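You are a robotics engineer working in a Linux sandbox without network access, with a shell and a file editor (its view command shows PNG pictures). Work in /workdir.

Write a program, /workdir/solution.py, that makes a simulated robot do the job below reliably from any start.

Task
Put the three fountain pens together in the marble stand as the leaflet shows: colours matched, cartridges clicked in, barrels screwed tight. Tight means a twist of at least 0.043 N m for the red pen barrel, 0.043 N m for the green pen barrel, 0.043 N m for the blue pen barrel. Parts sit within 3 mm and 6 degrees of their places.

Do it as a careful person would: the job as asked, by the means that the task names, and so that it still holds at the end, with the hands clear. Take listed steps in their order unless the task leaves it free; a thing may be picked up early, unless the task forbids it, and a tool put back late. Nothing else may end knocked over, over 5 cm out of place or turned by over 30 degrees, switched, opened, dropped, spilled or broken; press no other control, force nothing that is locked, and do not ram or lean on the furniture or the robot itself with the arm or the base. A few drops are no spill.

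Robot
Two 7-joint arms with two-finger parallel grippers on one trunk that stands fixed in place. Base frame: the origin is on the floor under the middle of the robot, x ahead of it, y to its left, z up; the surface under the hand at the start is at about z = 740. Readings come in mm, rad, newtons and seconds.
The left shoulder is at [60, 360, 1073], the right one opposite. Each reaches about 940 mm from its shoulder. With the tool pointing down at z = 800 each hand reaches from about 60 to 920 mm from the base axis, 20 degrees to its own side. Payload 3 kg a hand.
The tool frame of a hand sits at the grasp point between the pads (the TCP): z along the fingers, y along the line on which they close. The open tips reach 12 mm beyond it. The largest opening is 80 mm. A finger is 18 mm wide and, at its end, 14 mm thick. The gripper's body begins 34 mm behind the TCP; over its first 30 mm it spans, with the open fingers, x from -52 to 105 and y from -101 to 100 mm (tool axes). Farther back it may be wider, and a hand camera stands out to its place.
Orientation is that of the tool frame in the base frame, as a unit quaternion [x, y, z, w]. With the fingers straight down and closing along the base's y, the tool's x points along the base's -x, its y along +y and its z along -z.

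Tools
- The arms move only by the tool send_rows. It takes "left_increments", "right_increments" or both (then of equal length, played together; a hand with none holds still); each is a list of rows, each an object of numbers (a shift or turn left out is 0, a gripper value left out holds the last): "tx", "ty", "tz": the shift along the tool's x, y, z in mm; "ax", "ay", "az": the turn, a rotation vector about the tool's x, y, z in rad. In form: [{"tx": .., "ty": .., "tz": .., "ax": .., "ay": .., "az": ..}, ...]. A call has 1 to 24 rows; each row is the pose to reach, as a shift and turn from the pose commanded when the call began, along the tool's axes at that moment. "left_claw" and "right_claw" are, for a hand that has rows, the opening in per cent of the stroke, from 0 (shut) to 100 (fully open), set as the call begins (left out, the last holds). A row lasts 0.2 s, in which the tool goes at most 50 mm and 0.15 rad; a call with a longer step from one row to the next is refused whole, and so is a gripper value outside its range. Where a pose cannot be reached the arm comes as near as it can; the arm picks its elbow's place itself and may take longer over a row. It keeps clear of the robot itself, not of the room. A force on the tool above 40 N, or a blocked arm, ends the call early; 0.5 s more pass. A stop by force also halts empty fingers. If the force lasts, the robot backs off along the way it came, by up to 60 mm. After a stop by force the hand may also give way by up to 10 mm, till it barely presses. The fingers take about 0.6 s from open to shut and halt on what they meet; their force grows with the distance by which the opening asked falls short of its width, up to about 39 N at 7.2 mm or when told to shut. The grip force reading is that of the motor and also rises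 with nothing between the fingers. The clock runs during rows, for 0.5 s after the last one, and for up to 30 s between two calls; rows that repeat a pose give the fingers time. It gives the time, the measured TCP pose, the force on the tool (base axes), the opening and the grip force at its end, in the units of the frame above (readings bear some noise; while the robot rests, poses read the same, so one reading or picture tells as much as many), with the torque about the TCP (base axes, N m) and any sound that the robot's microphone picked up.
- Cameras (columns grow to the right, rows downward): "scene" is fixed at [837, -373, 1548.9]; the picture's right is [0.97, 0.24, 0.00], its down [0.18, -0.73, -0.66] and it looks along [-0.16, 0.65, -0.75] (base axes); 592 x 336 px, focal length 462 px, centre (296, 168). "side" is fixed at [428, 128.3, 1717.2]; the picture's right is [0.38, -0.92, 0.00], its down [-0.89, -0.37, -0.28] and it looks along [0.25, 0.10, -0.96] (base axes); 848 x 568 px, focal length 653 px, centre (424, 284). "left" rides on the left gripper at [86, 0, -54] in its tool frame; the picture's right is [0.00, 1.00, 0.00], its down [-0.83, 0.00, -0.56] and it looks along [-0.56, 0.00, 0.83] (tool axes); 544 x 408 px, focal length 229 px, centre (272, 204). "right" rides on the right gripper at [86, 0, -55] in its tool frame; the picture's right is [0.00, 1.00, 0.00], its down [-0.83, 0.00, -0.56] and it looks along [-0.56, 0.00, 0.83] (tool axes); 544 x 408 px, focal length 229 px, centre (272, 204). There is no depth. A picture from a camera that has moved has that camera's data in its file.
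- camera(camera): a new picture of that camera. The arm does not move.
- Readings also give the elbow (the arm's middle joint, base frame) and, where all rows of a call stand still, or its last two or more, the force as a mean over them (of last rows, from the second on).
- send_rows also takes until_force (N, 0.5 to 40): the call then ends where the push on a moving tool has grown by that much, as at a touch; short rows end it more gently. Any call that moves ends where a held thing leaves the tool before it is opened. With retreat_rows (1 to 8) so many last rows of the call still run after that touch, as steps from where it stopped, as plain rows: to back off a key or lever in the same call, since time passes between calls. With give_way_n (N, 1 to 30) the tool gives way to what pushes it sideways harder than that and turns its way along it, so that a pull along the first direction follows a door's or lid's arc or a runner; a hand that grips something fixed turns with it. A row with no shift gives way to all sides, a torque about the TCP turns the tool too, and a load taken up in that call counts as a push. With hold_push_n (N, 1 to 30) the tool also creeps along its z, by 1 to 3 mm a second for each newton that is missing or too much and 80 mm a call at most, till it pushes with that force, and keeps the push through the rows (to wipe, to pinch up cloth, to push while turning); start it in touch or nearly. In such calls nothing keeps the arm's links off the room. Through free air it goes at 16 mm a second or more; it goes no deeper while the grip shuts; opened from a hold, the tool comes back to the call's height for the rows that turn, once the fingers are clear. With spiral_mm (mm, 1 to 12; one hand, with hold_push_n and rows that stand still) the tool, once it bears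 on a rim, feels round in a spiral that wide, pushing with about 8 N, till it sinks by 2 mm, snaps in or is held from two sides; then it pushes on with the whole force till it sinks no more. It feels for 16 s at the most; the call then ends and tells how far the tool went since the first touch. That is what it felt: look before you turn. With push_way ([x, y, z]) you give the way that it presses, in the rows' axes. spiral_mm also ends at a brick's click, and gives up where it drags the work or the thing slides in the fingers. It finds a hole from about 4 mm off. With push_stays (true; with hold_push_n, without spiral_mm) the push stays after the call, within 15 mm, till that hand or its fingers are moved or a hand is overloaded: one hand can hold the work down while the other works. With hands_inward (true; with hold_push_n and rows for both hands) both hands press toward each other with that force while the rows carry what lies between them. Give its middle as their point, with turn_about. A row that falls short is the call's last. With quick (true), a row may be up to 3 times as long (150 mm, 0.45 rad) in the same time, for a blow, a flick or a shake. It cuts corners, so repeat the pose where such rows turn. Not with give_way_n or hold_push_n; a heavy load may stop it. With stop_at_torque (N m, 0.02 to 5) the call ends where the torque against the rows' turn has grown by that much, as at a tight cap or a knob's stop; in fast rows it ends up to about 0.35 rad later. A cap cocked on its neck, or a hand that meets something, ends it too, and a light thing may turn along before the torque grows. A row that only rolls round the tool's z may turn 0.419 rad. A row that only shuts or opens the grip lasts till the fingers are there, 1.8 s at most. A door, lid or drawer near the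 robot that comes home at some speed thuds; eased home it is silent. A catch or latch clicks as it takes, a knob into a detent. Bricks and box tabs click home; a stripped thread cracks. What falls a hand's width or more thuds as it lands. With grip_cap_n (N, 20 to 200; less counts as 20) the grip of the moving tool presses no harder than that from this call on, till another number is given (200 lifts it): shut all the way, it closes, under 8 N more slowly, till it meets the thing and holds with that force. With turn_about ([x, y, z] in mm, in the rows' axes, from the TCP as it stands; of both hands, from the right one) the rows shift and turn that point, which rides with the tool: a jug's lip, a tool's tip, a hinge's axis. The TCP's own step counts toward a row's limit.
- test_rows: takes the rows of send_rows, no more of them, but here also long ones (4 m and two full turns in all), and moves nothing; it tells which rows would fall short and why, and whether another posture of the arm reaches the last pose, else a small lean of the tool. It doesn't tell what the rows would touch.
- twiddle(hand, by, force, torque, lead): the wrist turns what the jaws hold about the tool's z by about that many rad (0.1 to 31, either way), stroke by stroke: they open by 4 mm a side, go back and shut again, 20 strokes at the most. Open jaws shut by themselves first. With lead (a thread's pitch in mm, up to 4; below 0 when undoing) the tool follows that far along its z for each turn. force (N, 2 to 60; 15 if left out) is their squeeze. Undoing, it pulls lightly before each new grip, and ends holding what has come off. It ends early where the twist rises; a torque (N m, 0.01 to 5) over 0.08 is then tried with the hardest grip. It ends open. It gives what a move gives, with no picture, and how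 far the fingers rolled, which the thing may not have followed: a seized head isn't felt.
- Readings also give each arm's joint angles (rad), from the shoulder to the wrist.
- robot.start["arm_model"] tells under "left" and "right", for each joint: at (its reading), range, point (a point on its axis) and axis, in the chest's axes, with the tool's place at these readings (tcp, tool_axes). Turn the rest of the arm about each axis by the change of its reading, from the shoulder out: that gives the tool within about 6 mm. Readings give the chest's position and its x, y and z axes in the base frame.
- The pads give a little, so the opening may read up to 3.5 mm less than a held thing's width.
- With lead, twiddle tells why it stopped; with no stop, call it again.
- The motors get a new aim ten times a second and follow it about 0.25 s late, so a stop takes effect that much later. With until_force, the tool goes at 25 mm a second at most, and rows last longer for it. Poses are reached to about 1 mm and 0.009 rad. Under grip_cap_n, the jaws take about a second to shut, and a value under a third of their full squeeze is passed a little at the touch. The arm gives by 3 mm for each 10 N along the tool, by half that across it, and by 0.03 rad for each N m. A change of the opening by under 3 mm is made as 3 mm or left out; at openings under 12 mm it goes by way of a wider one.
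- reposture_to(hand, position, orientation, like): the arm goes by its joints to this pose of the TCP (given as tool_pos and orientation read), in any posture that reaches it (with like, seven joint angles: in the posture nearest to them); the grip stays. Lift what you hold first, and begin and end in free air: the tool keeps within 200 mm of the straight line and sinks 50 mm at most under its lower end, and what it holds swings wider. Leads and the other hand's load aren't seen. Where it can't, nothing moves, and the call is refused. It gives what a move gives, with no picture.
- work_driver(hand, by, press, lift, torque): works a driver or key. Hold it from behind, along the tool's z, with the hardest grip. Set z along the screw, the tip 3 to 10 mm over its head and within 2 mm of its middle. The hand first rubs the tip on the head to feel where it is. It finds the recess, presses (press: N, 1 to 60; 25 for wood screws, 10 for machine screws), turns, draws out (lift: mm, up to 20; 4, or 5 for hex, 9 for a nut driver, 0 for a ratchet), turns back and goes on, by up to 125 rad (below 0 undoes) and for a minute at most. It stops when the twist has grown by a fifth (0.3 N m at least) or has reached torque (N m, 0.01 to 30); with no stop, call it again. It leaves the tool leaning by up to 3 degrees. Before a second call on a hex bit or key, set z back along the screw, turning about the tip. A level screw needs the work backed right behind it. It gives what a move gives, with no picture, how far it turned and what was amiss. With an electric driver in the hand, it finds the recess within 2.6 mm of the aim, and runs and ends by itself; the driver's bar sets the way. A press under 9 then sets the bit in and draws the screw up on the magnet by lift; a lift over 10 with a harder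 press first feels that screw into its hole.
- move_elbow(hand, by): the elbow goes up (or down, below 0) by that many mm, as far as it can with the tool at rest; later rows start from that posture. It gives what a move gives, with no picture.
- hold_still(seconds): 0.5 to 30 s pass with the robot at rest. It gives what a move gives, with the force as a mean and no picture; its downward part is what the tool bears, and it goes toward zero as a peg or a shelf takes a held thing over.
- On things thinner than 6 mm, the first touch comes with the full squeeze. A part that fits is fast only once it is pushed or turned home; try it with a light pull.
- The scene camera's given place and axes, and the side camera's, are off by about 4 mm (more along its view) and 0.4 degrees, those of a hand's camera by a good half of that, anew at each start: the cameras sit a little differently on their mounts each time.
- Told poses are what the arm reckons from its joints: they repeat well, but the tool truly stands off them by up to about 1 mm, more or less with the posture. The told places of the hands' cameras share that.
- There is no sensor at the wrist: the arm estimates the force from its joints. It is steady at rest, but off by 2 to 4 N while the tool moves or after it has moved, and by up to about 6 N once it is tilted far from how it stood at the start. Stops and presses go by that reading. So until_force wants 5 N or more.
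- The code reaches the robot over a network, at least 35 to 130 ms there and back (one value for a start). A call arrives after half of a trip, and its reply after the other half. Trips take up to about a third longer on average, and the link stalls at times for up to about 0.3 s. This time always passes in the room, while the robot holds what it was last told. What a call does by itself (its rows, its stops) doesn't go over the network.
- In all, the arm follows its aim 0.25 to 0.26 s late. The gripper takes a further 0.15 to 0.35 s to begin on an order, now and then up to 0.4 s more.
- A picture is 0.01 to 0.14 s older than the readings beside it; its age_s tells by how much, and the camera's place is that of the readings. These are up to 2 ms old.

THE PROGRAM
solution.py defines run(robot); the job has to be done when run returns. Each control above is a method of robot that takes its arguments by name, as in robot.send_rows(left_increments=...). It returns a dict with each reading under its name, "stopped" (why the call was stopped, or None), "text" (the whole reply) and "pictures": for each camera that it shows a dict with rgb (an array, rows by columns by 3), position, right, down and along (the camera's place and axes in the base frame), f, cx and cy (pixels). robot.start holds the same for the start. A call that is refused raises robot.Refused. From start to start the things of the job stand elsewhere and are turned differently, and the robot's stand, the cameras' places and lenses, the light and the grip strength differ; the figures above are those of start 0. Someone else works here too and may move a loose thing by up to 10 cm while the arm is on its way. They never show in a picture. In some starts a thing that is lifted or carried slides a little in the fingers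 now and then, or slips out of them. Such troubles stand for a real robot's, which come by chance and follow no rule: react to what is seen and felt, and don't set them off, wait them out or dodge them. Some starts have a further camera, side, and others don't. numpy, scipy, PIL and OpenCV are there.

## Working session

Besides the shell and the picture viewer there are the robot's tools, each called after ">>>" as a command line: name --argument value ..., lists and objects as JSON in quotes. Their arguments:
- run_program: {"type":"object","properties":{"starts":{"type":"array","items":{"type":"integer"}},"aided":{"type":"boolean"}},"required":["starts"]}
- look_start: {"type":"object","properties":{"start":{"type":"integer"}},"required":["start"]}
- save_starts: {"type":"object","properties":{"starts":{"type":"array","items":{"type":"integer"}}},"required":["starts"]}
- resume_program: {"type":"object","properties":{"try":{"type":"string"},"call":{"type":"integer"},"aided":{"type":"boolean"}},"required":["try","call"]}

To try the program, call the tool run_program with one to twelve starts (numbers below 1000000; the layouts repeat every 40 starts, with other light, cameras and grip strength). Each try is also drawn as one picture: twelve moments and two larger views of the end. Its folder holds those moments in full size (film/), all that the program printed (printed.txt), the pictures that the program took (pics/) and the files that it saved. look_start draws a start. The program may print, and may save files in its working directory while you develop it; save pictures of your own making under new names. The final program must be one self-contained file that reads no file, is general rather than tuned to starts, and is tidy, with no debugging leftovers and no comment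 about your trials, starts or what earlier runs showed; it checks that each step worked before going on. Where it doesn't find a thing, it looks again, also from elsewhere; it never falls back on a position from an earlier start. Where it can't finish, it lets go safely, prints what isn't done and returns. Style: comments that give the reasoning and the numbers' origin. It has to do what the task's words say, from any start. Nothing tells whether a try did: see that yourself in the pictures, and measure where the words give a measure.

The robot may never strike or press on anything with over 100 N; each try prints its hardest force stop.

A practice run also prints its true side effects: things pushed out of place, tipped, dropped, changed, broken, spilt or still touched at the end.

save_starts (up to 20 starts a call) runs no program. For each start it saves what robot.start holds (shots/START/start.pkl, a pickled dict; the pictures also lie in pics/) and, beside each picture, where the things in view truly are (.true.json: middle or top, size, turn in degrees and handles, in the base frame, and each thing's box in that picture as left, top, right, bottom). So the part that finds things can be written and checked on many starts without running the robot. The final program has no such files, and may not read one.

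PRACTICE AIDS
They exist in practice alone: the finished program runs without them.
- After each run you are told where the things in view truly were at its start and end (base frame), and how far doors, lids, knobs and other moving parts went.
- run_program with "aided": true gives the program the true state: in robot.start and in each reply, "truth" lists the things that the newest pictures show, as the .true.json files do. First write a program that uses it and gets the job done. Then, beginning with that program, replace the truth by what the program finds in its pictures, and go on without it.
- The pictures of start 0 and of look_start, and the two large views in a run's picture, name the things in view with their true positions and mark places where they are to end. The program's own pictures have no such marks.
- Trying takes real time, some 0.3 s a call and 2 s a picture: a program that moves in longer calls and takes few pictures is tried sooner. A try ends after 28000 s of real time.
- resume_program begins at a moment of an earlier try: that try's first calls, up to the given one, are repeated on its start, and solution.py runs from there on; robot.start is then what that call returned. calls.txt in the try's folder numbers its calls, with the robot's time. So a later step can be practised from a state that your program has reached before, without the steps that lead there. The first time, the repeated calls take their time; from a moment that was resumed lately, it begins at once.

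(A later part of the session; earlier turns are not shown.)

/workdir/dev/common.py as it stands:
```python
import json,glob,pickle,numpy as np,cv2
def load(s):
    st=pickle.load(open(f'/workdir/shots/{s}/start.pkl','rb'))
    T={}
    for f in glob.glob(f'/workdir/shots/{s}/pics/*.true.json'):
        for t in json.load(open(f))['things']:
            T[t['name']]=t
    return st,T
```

View /workdir/dev/m0.png

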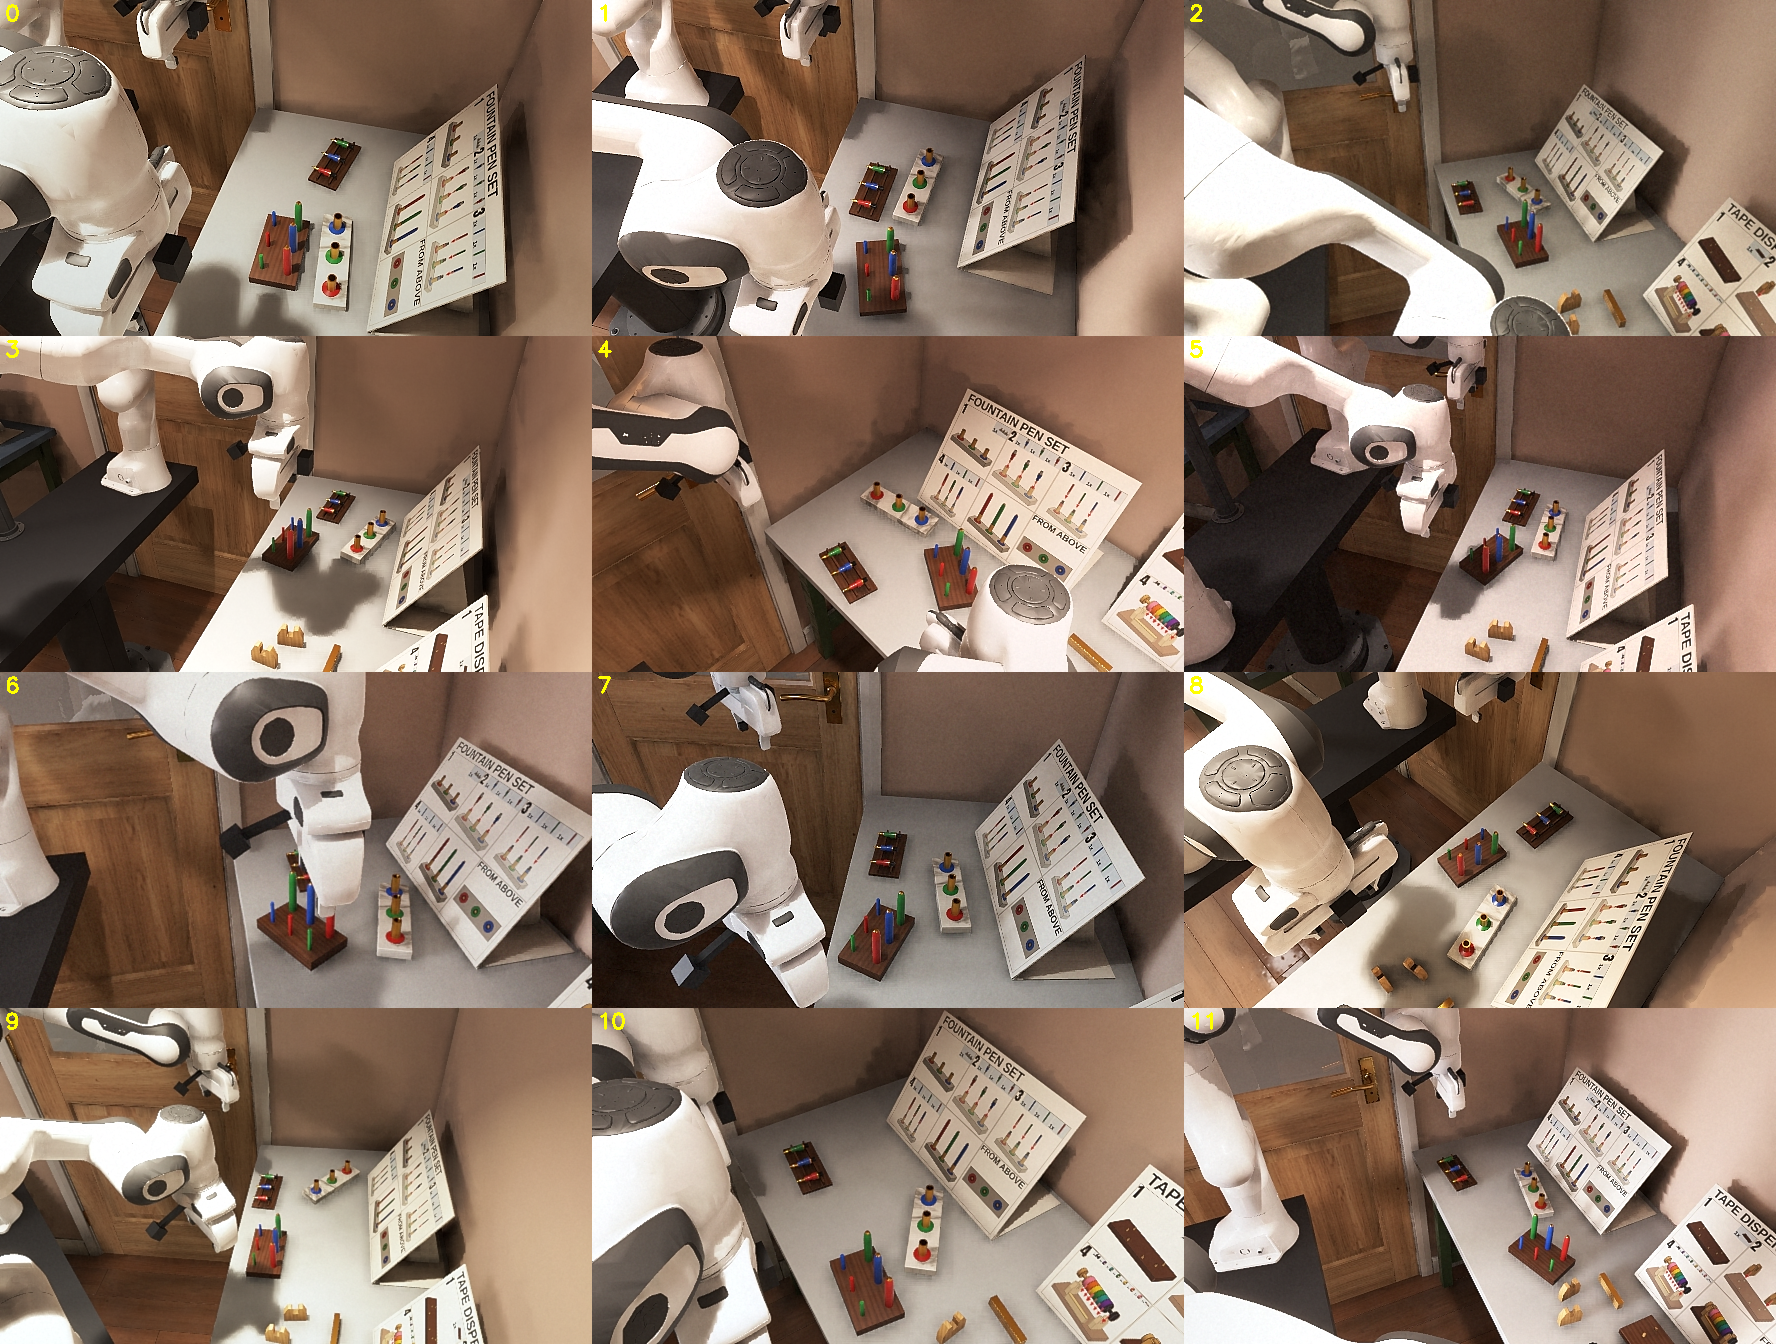

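```bash
cd /workdir; python3 - <<'E'
import sys; sys.path.insert(0,'/workdir/dev')
from common import *
# rectified top views at table height from the side camera
def proj(p,X):
    d=X-p['position']; z=d@p['along']
    return np.stack([p['cx']+p['f']*(d@p['right'])/z,p['cy']+p['f']*(d@p['down'])/z],-1)
ims=[]
for s in [0,1,2,4,7,9,15,17,21,23,35,38]:
    st,T=load(s)
    p=st['pictures']['side']
    xs=np.arange(1200,400,-1.8); ys=np.arange(700,-600,-1.8*1.25)
    X=np.stack(list(np.meshgrid(xs,ys,indexing='ij'))+[np.full((len(xs),len(ys)),740.)],-1)
    uv=proj(p,X).astype(np.float32)
    im=cv2.remap(p['rgb'],uv[...,0],uv[...,1],cv2.INTER_LINEAR)
    cv2.putText(im,str(s),(5,20),0,0.7,(255,255,0),2)
    ims.append(im)
cv2.imwrite(f'/workdir/dev/m0.png',np.vstack([np.hstack(ims[i:i+3]) for i in range(0,12,3)])[...,::-1])
for s in range(0,40,3):
    st,T=load(s)
    print(s,[(c,p['rgb'].shape[:2],p['f'],p['position'].round()) for c,p in st['pictures'].items() if c in('scene','side')], st['pictures']['left']['f'],st['pictures']['right']['f'],st['pictures']['left']['rgb'].shape)
E
```

```text
0 [('scene', (336, 592), 461.6, array([ 837., -373., 1549.])), ('side', (568, 848), 653.0, array([ 428.,  128., 1717.]))] 229.3 229.3 (408, 544, 3)
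3 [('scene', (336, 592), 461.6, array([ 908., -717., 1536.])), ('side', (568, 848), 698.0, array([ 350.,  331., 1691.]))] 229.3 229.3 (408, 544, 3)
6 [('scene', (336, 592), 461.6, array([ 480., -550., 1326.])), ('side', (568, 848), 780.3, array([  884., -1190.,  1693.]))] 229.3 229.3 (408, 544, 3)
9 [('scene', (336, 592), 461.6, array([ 140., -948., 1724.])), ('side', (568, 848), 610.9, array([ 547.,  -98., 1775.]))] 229.3 229.3 (408, 544, 3)
12 [('scene', (336, 592), 373.5, array([ 776., -278., 1570.])), ('side', (568, 848), 780.3, array([ 326.,  177., 2035.]))] 229.3 229.3 (408, 544, 3)
15 [('scene', (336, 592), 426.8, array([ 712., -383., 1430.])), ('side', (568, 848), 780.3, array([ 374.,  191., 1720.]))] 229.3 229.3 (408, 544, 3)
18 [('scene', (336, 592), 365.6, array([ 969., -203., 1558.])), ('side', (568, 848), 584.1, array([ 383.,  153., 1720.]))] 229.3 229.3 (408, 544, 3)
21 [('scene', (336, 592), 461.6, array([ 905., -652., 1658.])), ('side', (568, 848), 542.4, array([ 452.,  148., 1696.]))] 229.3 229.3 (408, 544, 3)
24 [('scene', (336, 592), 452.7, array([ 826., -486., 1455.])), ('side', (568, 848), 702.3, array([ 333.,   -9., 1665.]))] 229.3 229.3 (408, 544, 3)
27 [('scene', (336, 592), 454.0, array([ 861., -299., 1609.])), ('side', (568, 848), 738.7, array([ 442.,  226., 1735.]))] 229.3 229.3 (408, 544, 3)
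30 [('scene', (336, 592), 337.8, array([ 915.,  422., 1615.])), ('side', (568, 848), 635.8, array([ 356.,   28., 1734.]))] 229.3 229.3 (408, 544, 3)
33 [('scene', (336, 592), 461.6, array([ 845., -557., 1369.])), ('side', (568, 848), 698.4, array([ 415.,  169., 1729.]))] 229.3 229.3 (408, 544, 3)
36 [('scene', (336, 592), 461.6, array([ 110., -988., 1769.])), ('side', (568, 848), 780.3, array([ 352., -404., 1367.]))] 229.3 229.3 (408, 544, 3)
39 [('scene', (336, 592), 461.6, array([ 160., -824., 1505.])), ('side', (568, 848), 780.3, array([ 823., -601., 1330.]))] 229.3 229.3 (408, 544, 3)
```

View /workdir/dev/m0.png

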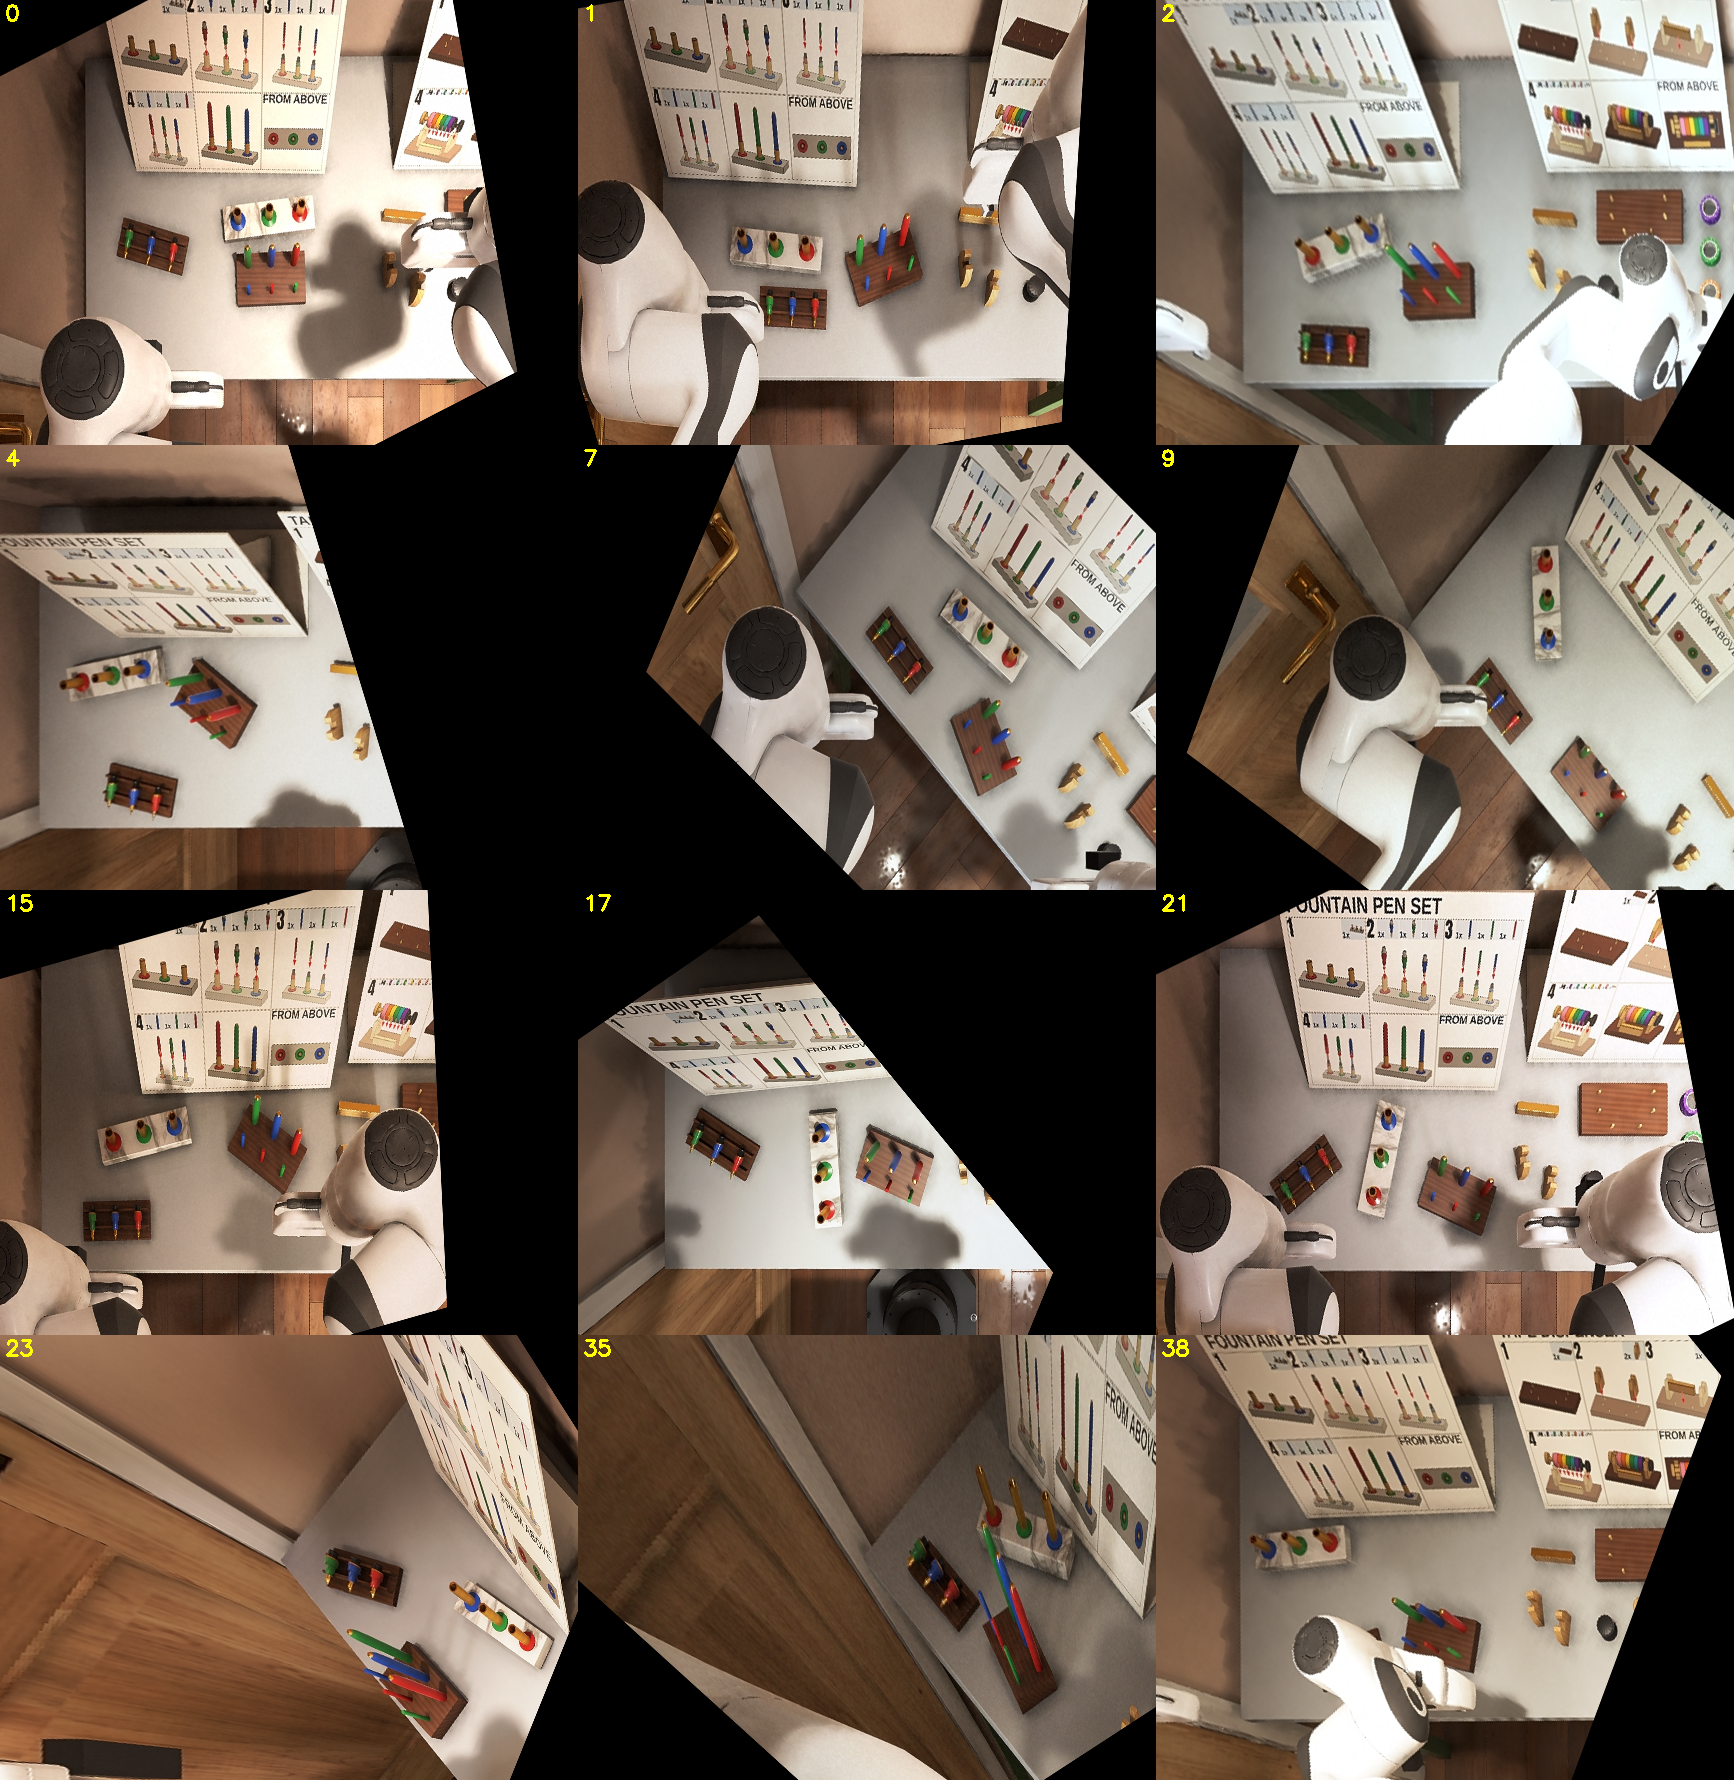

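```bash
cd /workdir; cat > dev/lib0.py <<'E'
import numpy as np, cv2, pickle, time
from scipy.spatial.transform import Rotation as Rot
def Rz(a): return Rot.from_rotvec([0,0,a]).as_matrix()
def Ry(a): return Rot.from_rotvec([0,a,0]).as_matrix()
def Rx(a): return Rot.from_rotvec([a,0,0]).as_matrix()
DOWN=np.diag([-1.,1,-1])
class Bot:
    def __init__(s,robot):
        s.r=robot; s.last=robot.start; s.n=0
        s.cmd={h:s.pose(h) for h in('left','right')}
    def pose(s,h):
        return np.array(s.last[h+'_tool_pos'],float),Rot.from_quat(s.last[h+'_orientation']).as_matrix()
    def took(s,r,show=False):
        s.last=r
        if show: print(r['text'])
        return r
    def go(s,h,p,R=None,claw=None,step=45,astep=0.14,hold=0,show=False,**kw):
        p=np.array(p,float)
        while True:
            p0,R0=s.pose(h)
            if R is None: R=R0
            d=R0.T@(p-p0); w=Rot.from_matrix(R0.T@R).as_rotvec()
            n=max(1,int(np.ceil(max(np.linalg.norm(d)/step,np.linalg.norm(w)/astep))))
            m=min(n,24-hold)
            rows=[dict(zip(('tx','ty','tz','ax','ay','az'),map(float,np.r_[d,w]*(i+1)/n))) for i in range(m)]
            rows+= [rows[-1]]*hold
            a={h+'_increments':rows}; a.update(kw)
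            if claw is not None: a[h+'_claw']=claw
            t=time.time()
            r=s.took(s.r.send_rows(**a),show)
            q,Q=s.pose(h)
            print('go',h,'to',p.round(1),'err',(q-p).round(2),'ang',np.degrees(Rot.from_matrix(Q@R.T).as_rotvec()).round(2),'F',r[h+'_force'],'w',r[h+'_grip_width'],r[h+'_grip_force'],'stop',r['stopped'],'pics',list(r.get('pictures',{})),'t',r['time'],'real %.1f'%(time.time()-t))
            if m==n or r['stopped']: return r
    def look(s,cam,name=None):
        r=s.r.camera(camera=cam)
        p=r['pictures'][cam]
        s.n+=1
        pickle.dump(dict(pic=p,last={k:v for k,v in s.last.items() if k!='pictures'},truth=r.get('truth')),open('v%02d_%s.pkl'%(s.n,name or cam),'wb'))
        return r
def truth(r):
    t=r['truth']
    if isinstance(t,dict): t=t['things']
    return {x['name']:x for x in t}
E
cat dev/lib0.py > solution.py; cat >> solution.py <<'E'
def run(robot):
    b=Bot(robot)
    print(type(robot.start['truth']), [m for m in dir(robot) if not m.startswith('_')])
    T=truth(robot.start)
    nib=np.array(T['blue nib section']['centre']); st=np.array(T['marble pen stand']['centre']); ca=np.array(T['red ink cartridge']['centre']); ba=np.array(T['blue pen barrel']['centre'])
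    r=b.go('left',nib+[0,0,200],DOWN,show=True)
    print(r.keys())
    r=b.look('left'); print(r['text'],r.keys())
    b.go('left',nib+[0,0,60],DOWN); b.look('left')
    b.go('left',nib+[40,0,40],DOWN); b.look('left')
    b.go('left',nib+[0,0,30],DOWN@Rz(-1.2)); b.look('left')
    b.go('left',nib+[0,0,200],DOWN)
    b.go('left',st+[0,0,150],DOWN); b.look('left')
    b.go('left',st+[0,0,150],DOWN,claw=0,hold=4); b.look('left')
    b.go('left',st+[0,0,150],DOWN,claw=30,hold=4); b.look('left')
    b.go('left',st+[0,0,100],DOWN,claw=100); b.look('left')
    b.go('left',st+[40,0,120],DOWN); b.look('left')
    b.go('left',ba+[0,0,100],DOWN); b.look('left')
    b.go('left',ca+[0,0,100],DOWN); b.look('left')
    b.look('side'); b.look('scene')
    print(robot.test_rows(left_increments=[dict(tx=-400)]))
    b.go('left',ca+[0,0,200],DOWN)
E
```

```text
(no output)
```

>>> run_program --starts '[1]' --aided true

```text
start 1: the program ran to its end; ended at 21 s after 27 calls; force stops 1, the hardest at 40 N; side effects: none; picture: runs/003_start1/film.png
truly, at the start (base frame, mm): marble pen stand middle [737.0, 251.0, 771.0], turned 85.0 degrees; red nib section middle [627.0, 165.0, 761.0], turned -93.0 degrees; green nib section middle [632.0, 265.0, 761.0], turned -93.0 degrees; blue nib section middle [630.0, 215.0, 761.0], turned -93.0 degrees; red ink cartridge middle [685.0, 4.0, 775.0], turned -160.0 degrees; red pen barrel middle [749.0, -26.0, 805.0], turned -160.0 degrees; green ink cartridge middle [703.0, -43.0, 775.0], turned -160.0 degrees; green pen barrel middle [715.0, 68.0, 805.0], turned -160.0 degrees; blue ink cartridge middle [668.0, 51.0, 775.0], turned -160.0 degrees; blue pen barrel middle [732.0, 21.0, 805.0], turned -160.0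 degrees; shop door lever middle [389.0, 572.0, 1021.0], turned to -0.0 degrees (shut 0.0, open 40.0); dispenser cheek middle [705.0, -165.0, 766.0], turned -83.0 degrees; dispenser cheek middle [670.0, -225.0, 766.0], turned -97.0 degrees; spindle knob middle [670.0, -320.0, 756.0], turned 180.0 degrees; tape rail middle [800.0, -200.0, 752.0], turned -95.0 degrees; tape spindle middle [670.0, -420.0, 809.0], turned 180.0 degrees
truly, at the end (base frame, mm): marble pen stand middle [737.0, 251.0, 771.0], turned 85.0 degrees; red nib section middle [627.0, 165.0, 761.0], turned -93.0 degrees; blue nib section middle [630.0, 215.0, 761.0], turned -93.0 degrees; red ink cartridge middle [685.0, 4.0, 775.0], turned -160.0 degrees; red pen barrel middle [749.0, -26.0, 805.0], turned -160.0 degrees; green ink cartridge middle [703.0, -43.0, 775.0], turned -160.0 degrees; green pen barrel middle [715.0, 68.0, 805.0], turned -160.0 degrees; blue ink cartridge middle [668.0, 51.0, 775.0], turned -160.0 degrees; blue pen barrel middle [732.0, 21.0, 805.0], turned -160.0 degrees; peg block middle [709.0, 13.0, 759.0], turned -70.0 degrees; dispenser cheek middle [705.0, -165.0, 766.0], turned -83.0 degrees; dispenser cheek middle [670.0, -225.0, 766.0], turned -97.0 degrees; pen rest middle [638.0, 215.0, 749.0], turned -93.0 degrees; tape rail middle [800.0, -200.0, 752.0], turned -95.0 degrees; spindle knob middle [670.0, -320.0, 756.0], turned 180.0 degrees; tape spindle middle [670.0, -420.0, 809.0], turned 180.0 degrees
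truly, parts that move: shop door lever turns from 0 (shut) to 40 (open) degrees: -0 at the start, -0 to -0 on the way, -0 at the end
t_top_z': [740.0, 802.0]}, {'name': 'red nib section', 'centre': [627.0, 165.0, 761.0], 'size': [15.0, 15.0, 62.0], 'yaw': -93.0, 'tilt': 90, 'foot_top_z': [754.0, 769.0]}, {'name': 'red ink cartridge', 'centre': [685.0, 4.0, 775.0], 'size': [7.0, 7.0, 60.0], 'yaw': -160.0, 'tilt': 0, 'foot_top_z': [745.0, 805.0]}, {'name': 'red pen barrel', 'centre': [749.0, -26.0, 805.0], 'size': [15.0, 15.0, 88.0], 'yaw': -160.0, 'tilt': 0, 'foot_top_z': [761.0, 849.0]}, {'name': 'green ink cartridge', 'centre': [703.0, -43.0, 775.0], 'size': [7.0, 7.0, 60.0], 'yaw': -160.0, 'tilt': 0, 'foot_top_z': [745.0, 805.0]}, {'name': 'green pen barrel', 'centre': [715.0, 68.0, 805.0], 'size': [15.0, 15.0, 88.0], 'yaw': -160.0, 'tilt': 0, 'foot_top_z': [761.0, 849.0]}, {'name': 'blue ink cartridge', 'centre': [668.0, 51.0, 775.0], 'size': [7.0, 7.0, 60.0], 'yaw': -160.0, 'tilt': 0, 'foot_top_z': [745.0, 805.0]}, {'name': 'blue pen barrel', 'centre': [732.0, 21.0, 805.0], 'size': [15.0, 15.0, 88.0], 'yaw': -160.0, 'tilt': 0, 'foot_top_z': [761.0, 849.0]}, {'name': 'peg block', 'centre': [709.0, 13.0, 759.0], 'size': [150.0, 90.0, 39.0], 'yaw': -70.0, 'tilt': 0, 'foot_top_z': [740.0, 779.0]}, {'name': 'dispenser cheek', 'centre': [705.0, -165.0, 766.0], 'size': [14.0, 54.0, 52.0], 'yaw': -83.0, 'tilt': 0, 'foot_top_z': [740.0, 792.0]}, {'name': 'pen rest', 'centre': [638.0, 215.0, 749.0], 'size': [150.0, 70.0, 18.0], 'yaw': -93.0, 'tilt': 0, 'foot_top_z': [740.0, 758.0]}, {'name': 'dispenser cheek', 'centre': [670.0, -225.0, 766.0], 'size': [14.0, 54.0, 52.0], 'yaw': -97.0, 'tilt': 0, 'foot_top_z': [740.0, 792.0]}, {'name': 'tape rail', 'centre': [800.0, -200.0, 752.0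], 'size': [90.0, 14.0, 24.0], 'yaw': -95.0, 'tilt': 0, 'foot_top_z': [740.0, 763.0]}, {'name': 'spindle knob', 'centre': [670.0, -320.0, 756.0], 'size': [38.0, 38.0, 33.0], 'yaw': 180.0, 'tilt': 0, 'foot_top_z': [740.0, 773.0]}, {'name': 'tape spindle', 'centre': [670.0, -420.0, 809.0], 'size': [38.0, 38.0, 138.0], 'yaw': 180.0, 'tilt': 0, 'foot_top_z': [740.0, 878.0]}, {'name': 'dispenser base', 'centre': [800.0, -390.0, 755.0], 'size': [190.0, 90.0, 31.0], 'yaw': -90.0, 'tilt': 0, 'foot_top_z': [740.0, 771.0]}], 'pictures': {}}
go left to [685.   4. 975.] err [  1.4   3.4 -14.4] ang [0.11 0.23 0.46] F [0.6, -0.1, 0.4] w 80.0 0.1 stop stopped in row 3 (right hand): the force on the tool passed its limit at 40 N (the readings are from after the stop); the commanded pose is now the measured one pics [] t 20.7 real 0.6
```

```bash
cd /workdir; ls runs/003_start1 runs/003_start1/*/; cut -c1-400 runs/003_start1/printed.txt; cat runs/003_start1/calls.txt | cut -c1-200
```

```text
runs/003_start1:
calls.txt
film
film.png
pics
printed.txt
solution.py
v01_left.pkl
v02_left.pkl
v03_left.pkl
v04_left.pkl
v05_left.pkl
v06_left.pkl
v07_left.pkl
v08_left.pkl
v09_left.pkl
v10_left.pkl
v11_left.pkl
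v12_side.pkl
v13_scene.pkl

runs/003_start1/film/:
00_0s.png
01_0s.png
02_6s.png
03_6s.png
04_12s.png
05_12s.png
06_18s.png
07_18s.png
08_19s.png
09_19s.png
10_21s.png
11_21s.png

runs/003_start1/pics/:
000_left.json
000_left.png
000_right.json
000_right.png
000_scene.json
000_scene.png
000_side.json
000_side.png
002_left.json
002_left.png
004_left.json
004_left.png
006_left.json
006_left.png
009_left.json
009_left.png
012_left.json
012_left.png
015_left.json
015_left.png
017_left.json
017_left.png
019_left.json
019_left.png
021_left.json
021_left.png
024_left.json
024_left.png
026_left.json
026_left.png
027_side.json
027_side.png
028_scene.json
028_scene.png
<class 'list'> ['Refused', 'start']
time: 1.6
left_tool_pos: [629.6, 215.3, 960.6]
left_orientation: [0.001, 1.0, 0.002, -0.002]
left_force: [-0.2, 0.5, 0.4]
left_moment: [0.02, -0.07, 0.26]
left_grip_width: 80.0
left_grip_force: 0.0
left_joint angles: [0.12, 0.251, 0.134, 2.042, -0.045, 0.857, 0.279]
left_elbow: [214.9, 329.9, 1359.0]
right_tool_pos: [663.9, -173.0, 1035.5]
right_orientation: [0.0, 1.0, 0.001, -0.002]
right_force: [-0.5, 0.4, 1.1]
right_moment: [-0.11, -0.11, 0.05]
right_grip_width: 80.0
right_grip_force: 0.1
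right_joint angles: [0.218, 0.284, 0.089, 1.784, -0.026, 1.077, 0.318]
right_elbow: [222.1, -316.2, 1353.1]
left joints allow a turn about the tool's z of: [4.014, -1.92]
chest position: [-0.2, -0.1, 1073.1]
chest axes: [[1.0, -0.0001, 0.0002], [0.0001, 1.0, 0.0], [-0.0002, 0.0, 1.0]]
go left to [630. 215. 961.] err [-0.4  0.3 -0.4] ang [ 0.23  0.23 -0.11] F [-0.2, 0.5, 0.4] w 80.0 0.0 stop None pics [] t 1.6 real 0.9
dict_keys(['stopped', 'text', 'time', 'left_tool_pos', 'left_orientation', 'left_force', 'left_moment', 'left_grip_width', 'left_grip_force', 'left_joint angles', 'left_elbow', 'right_tool_pos', 'right_orientation', 'right_force', 'right_moment', 'right_grip_width', 'right_grip_force', 'right_joint angles', 'right_elbow', "left joints allow a turn about the tool's z of", 'chest position', 'chest a
taken dict_keys(['stopped', 'text', 'taken', 'truth', 'pictures'])
go left to [630. 215. 821.] err [ 0.2 -0.2 -0.1] ang [-0.23 -0.34  0.46] F [0.3, 1.0, -0.2] w 80.0 0.0 stop None pics [] t 3.1 real 0.6
go left to [670. 215. 801.] err [ 0.4 -0.8  1.1] ang [ 0.11  0.34 -0.11] F [0.5, 0.6, 0.1] w 80.0 0.0 stop None pics [] t 4.0 real 0.4
go left to [630. 215. 791.] err [-0.1  1.4 -1. ] ang [-0.22 -0.29  0.06] F [0.5, 0.1, -0.1] w 80.0 0.1 stop None pics [] t 6.4 real 1.0
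go left to [630. 215. 961.] err [ 0.2 -1.   0.6] ang [ 0.23  0.11 -0.23] F [1.6, -0.3, -1.0] w 80.0 0.0 stop None pics [] t 8.9 real 0.9
go left to [737. 251. 921.] err [ 0.   0.2 -1. ] ang [-0.11  0.    0.11] F [0.6, 0.8, -0.2] w 80.0 0.1 stop None pics [] t 10.2 real 0.5
go left to [737. 251. 921.] err [ 0.5 -0.1  0.4] ang [-0.11 -0.23  0.11] F [0.9, 1.4, 0.1] w 0.0 29.5 stop None pics [] t 11.9 real 0.6
go left to [737. 251. 921.] err [-0.1 -0.2 -0.4] ang [ 0.11  0.23 -0.34] F [0.6, 1.1, 0.6] w 23.9 0.0 stop None pics [] t 13.6 real 0.6
go left to [737. 251. 871.] err [0.1 0.1 0.5] ang [ 0.34 -0.23  0.11] F [0.5, -1.0, 0.7] w 80.0 0.1 stop None pics [] t 15.1 real 0.6
go left to [777. 251. 891.] err [-0.3 -0.4  0.3] ang [-0.34  0.34  0.11] F [0.8, -0.3, 0.3] w 80.0 0.0 stop None pics [] t 16.1 real 0.5
go left to [732.  21. 905.] err [ 0.   1.2 -1. ] ang [ 0.23 -0.34 -0.11] F [1.2, 0.6, -0.1] w 80.0 0.1 stop None pics [] t 17.9 real 1.0
go left to [685.   4. 875.] err [-0.5 -1.2  0.6] ang [-0.11  0.23  0.  ] F [0.6, 0.2, 0.1] w 80.0 0.0 stop None pics [] t 19.0 real 0.5
{'stopped': None, 'text': 'left hand would fall short: row 1 (row 1: the arm is stretched; short by 302.0 mm and 0.0 rad; no clear posture reaches the last pose from here)', 'left hand would fall short': 'row 1 (row 1: the arm is stretched; short by 302.0 mm and 0.0 rad; no clear posture reaches the last pose from here)', 'truth': [{'name': 'marble pen stand', 'centre': [737.0, 251.0, 771.0], 'siz
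go left to [685.   4. 975.] err [  1.4   3.4 -14.4] ang [0.11 0.23 0.46] F [0.6, -0.1, 0.4] w 80.0 0.1 stop stopped in row 3 (right hand): the force on the tool passed its limit at 40 N (the readings are from after the stop); the commanded pose is now the measured one pics [] t 20.7 real 0.6
1 1.6 s send_rows
2 1.7 s camera
3 3.1 s send_rows
4 3.2 s camera
5 4.0 s send_rows
6 4.0 s camera
7 6.4 s send_rows
8 6.5 s camera
9 8.9 s send_rows
10 10.2 s send_rows
11 10.3 s camera
12 11.9 s send_rows
13 11.9 s camera
14 13.6 s send_rows
15 13.6 s camera
16 15.1 s send_rows
17 15.2 s camera
18 16.1 s send_rows
19 16.1 s camera
20 17.9 s send_rows
21 18.0 s camera
22 19.0 s send_rows
23 19.1 s camera
24 19.1 s camera
25 19.2 s camera
26 19.3 s test_rows
27 20.7 s send_rows
```

View /workdir/runs/003_start1/film.png

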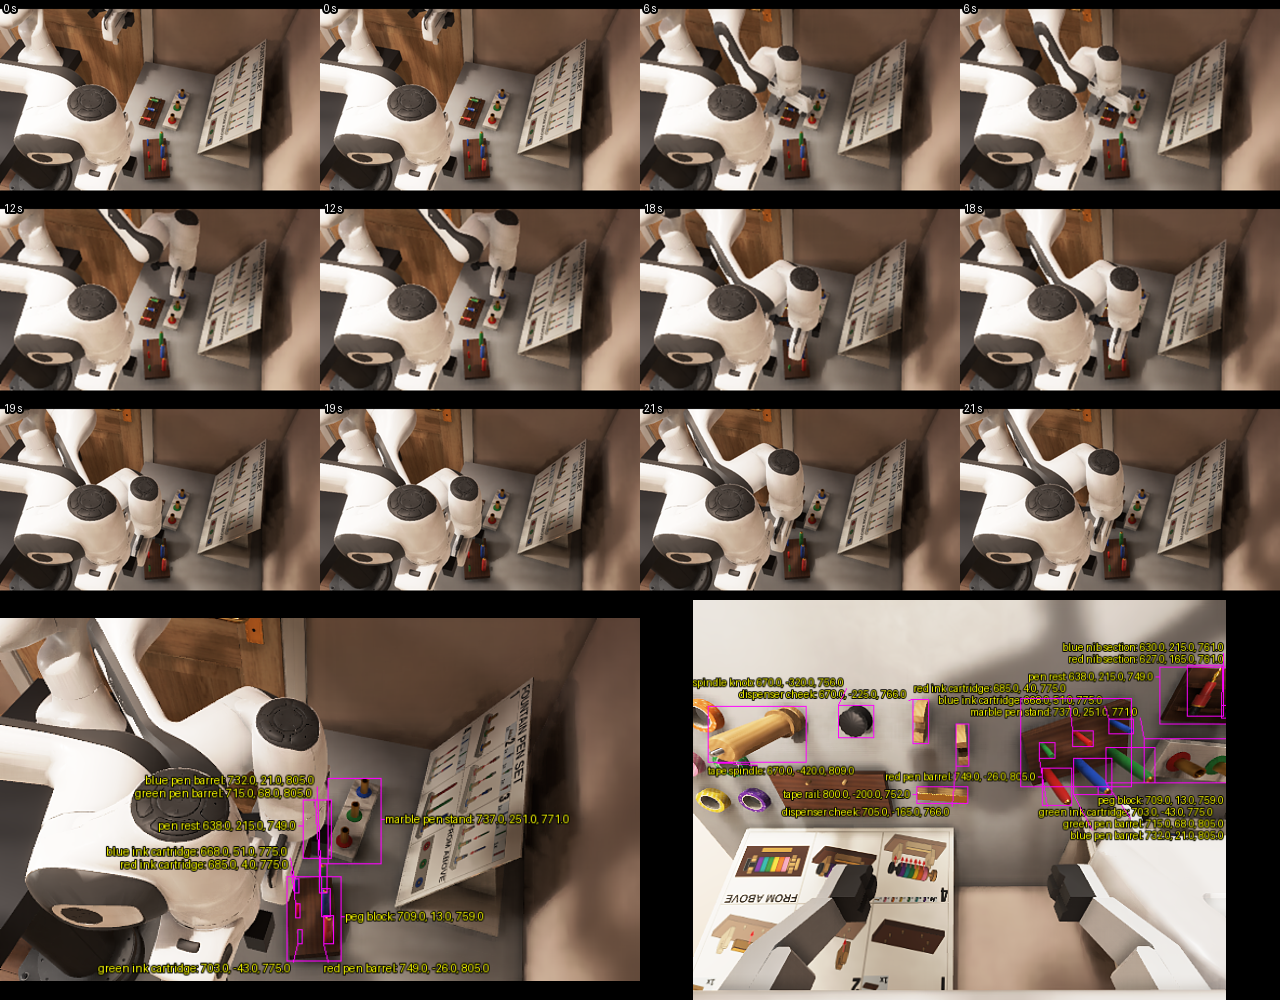

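```bash
cd /workdir; cat > dev/mont.py <<'E'
import sys,cv2,numpy as np,pickle
def rd(f):
    if f.endswith('.pkl'):
        d=pickle.load(open(f,'rb')); return np.ascontiguousarray((d['pic'] if 'pic' in d else d)['rgb'][...,::-1])
    return cv2.imread(f)
def mont(fs,out,cols=3,scale=1.0,crop=None):
    ims=[]
    for f in fs:
        im=rd(f)
        if crop: im=im[crop[1]:crop[3],crop[0]:crop[2]]
        im=cv2.resize(im,None,fx=scale,fy=scale,interpolation=cv2.INTER_CUBIC)
        cv2.putText(im,f.split('/')[-1],(4,16),0,0.5,(0,255,255),1)
        ims.append(im)
    h=max(i.shape[0] for i in ims); w=max(i.shape[1] for i in ims)
    ims=[cv2.copyMakeBorder(i,0,h-i.shape[0],0,w-i.shape[1],0) for i in ims]
    while len(ims)%cols: ims.append(np.zeros_like(ims[0]))
    cv2.imwrite(out,np.vstack([np.hstack(ims[i:i+cols]) for i in range(0,len(ims),cols)]))
if __name__=='__main__':
    crop=None
    a=sys.argv[1:]
    cols=int(a[0]); sc=float(a[1]); a=a[2:]
    if ',' in a[0]: crop=list(map(int,a[0].split(','))); a=a[1:]
    mont(a,'/workdir/dev/m.png',cols,sc,crop)
E
python3 dev/mont.py 3 1.1 runs/003_start1/v0[2-9]*.pkl runs/003_start1/v11*.pkl
```

```text
(no output)
```

View /workdir/dev/m.png

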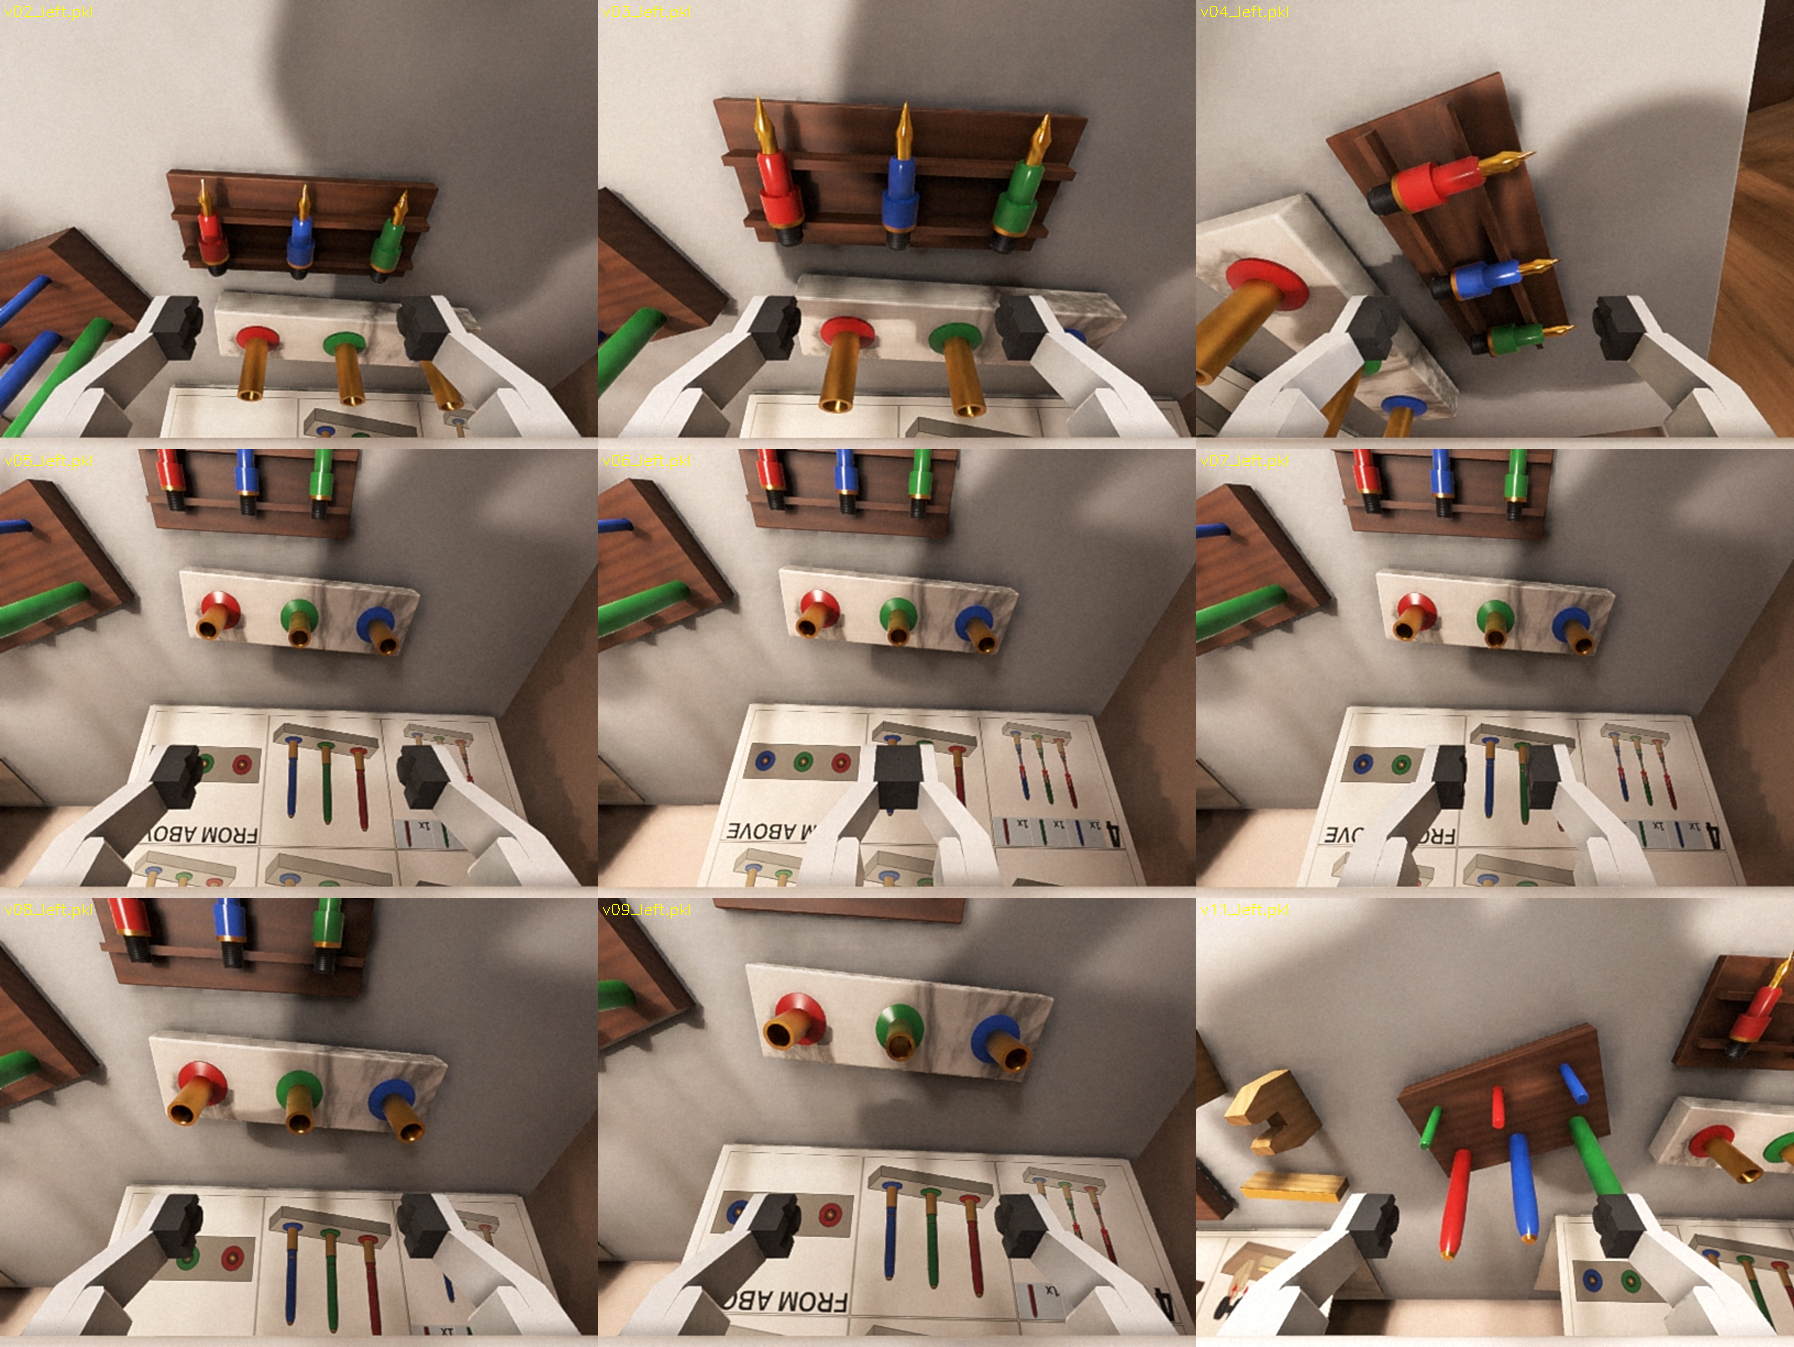

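```bash
cd /workdir; cat > dev/ortho.py <<'E'
import sys,cv2,numpy as np,pickle
def proj(p,X):
    d=X-np.array(p['position']); z=d@np.array(p['along'])
    return np.stack([p['cx']+p['f']*(d@np.array(p['right']))/z,p['cy']+p['f']*(d@np.array(p['down']))/z],-1)
def ortho(p,o,u,v,ur,vr,res=0.1,grid=5):
    us=np.arange(*ur,res); vs=np.arange(*vr,res)
    X=np.array(o)+us[None,:,None]*np.array(u)+vs[:,None,None]*np.array(v)
    uv=proj(p,X).astype(np.float32)
    im=cv2.remap(p['rgb'],uv[...,0]-0.5,uv[...,1]-0.5,cv2.INTER_CUBIC)[...,::-1].copy()
    for a in range(int(np.ceil(ur[0]/grid))*grid,int(ur[1]),grid):
        x=int((a-ur[0])/res); cv2.line(im,(x,0),(x,12),(0,255,255),1); cv2.putText(im,str(a),(x+2,24),0,0.4,(0,255,255))
        for b in range(int(np.ceil(vr[0]/grid))*grid,int(vr[1]),grid):
            cv2.circle(im,(x,int((b-vr[0])/res)),1,(255,255,255),-1)
    for a in range(int(np.ceil(vr[0]/grid))*grid,int(vr[1]),grid):
        y=int((a-vr[0])/res); cv2.line(im,(0,y),(12,y),(0,255,255),1); cv2.putText(im,str(a),(14,y+4),0,0.4,(0,255,255))
    return im
def L(f): return pickle.load(open(f,'rb'))['pic']
E
python3 - <<'E'
import sys; sys.path.insert(0,'/workdir/dev')
from ortho import *
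d='runs/003_start1/'
a=np.radians(-3); u=np.array([np.cos(a),np.sin(a),0]); v=np.array([-u[1],u[0],0])
i1=ortho(L(d+'v03_left.pkl'),[630,215,761.3],u,v,(-40,45),(-15,15))
i2=ortho(L(d+'v04_left.pkl'),[627,165,761.3],u,v,(-40,45),(-15,15))
i3=ortho(L(d+'v08_left.pkl'),[630,215,761.3],u,v,(-40,45),(-15,15))
i4=ortho(L(d+'v09_left.pkl'),[737,251,802],[0,1,0],[1,0,0],(-85,85),(-30,30),res=0.2)
i5=ortho(L(d+'v03_left.pkl'),[737,251,770],[0,1,0],[0,0,-1],(-85,85),(-45,35),res=0.2)
i6=ortho(L(d+'v11_left.pkl'),[732,21,800],[-np.sin(.349),np.cos(.349),0],[0,0,-1],(-85,85),(-60,35),res=0.2)
A=np.vstack([i1,i2,i3]);B=np.vstack([i4,i5,i6])
H=max(len(A),len(B))
cv2.imwrite('dev/m.png',np.hstack([cv2.copyMakeBorder(x,0,H-len(x),0,0,0) for x in (A,B)]))
E
```

```text
(no output)
```

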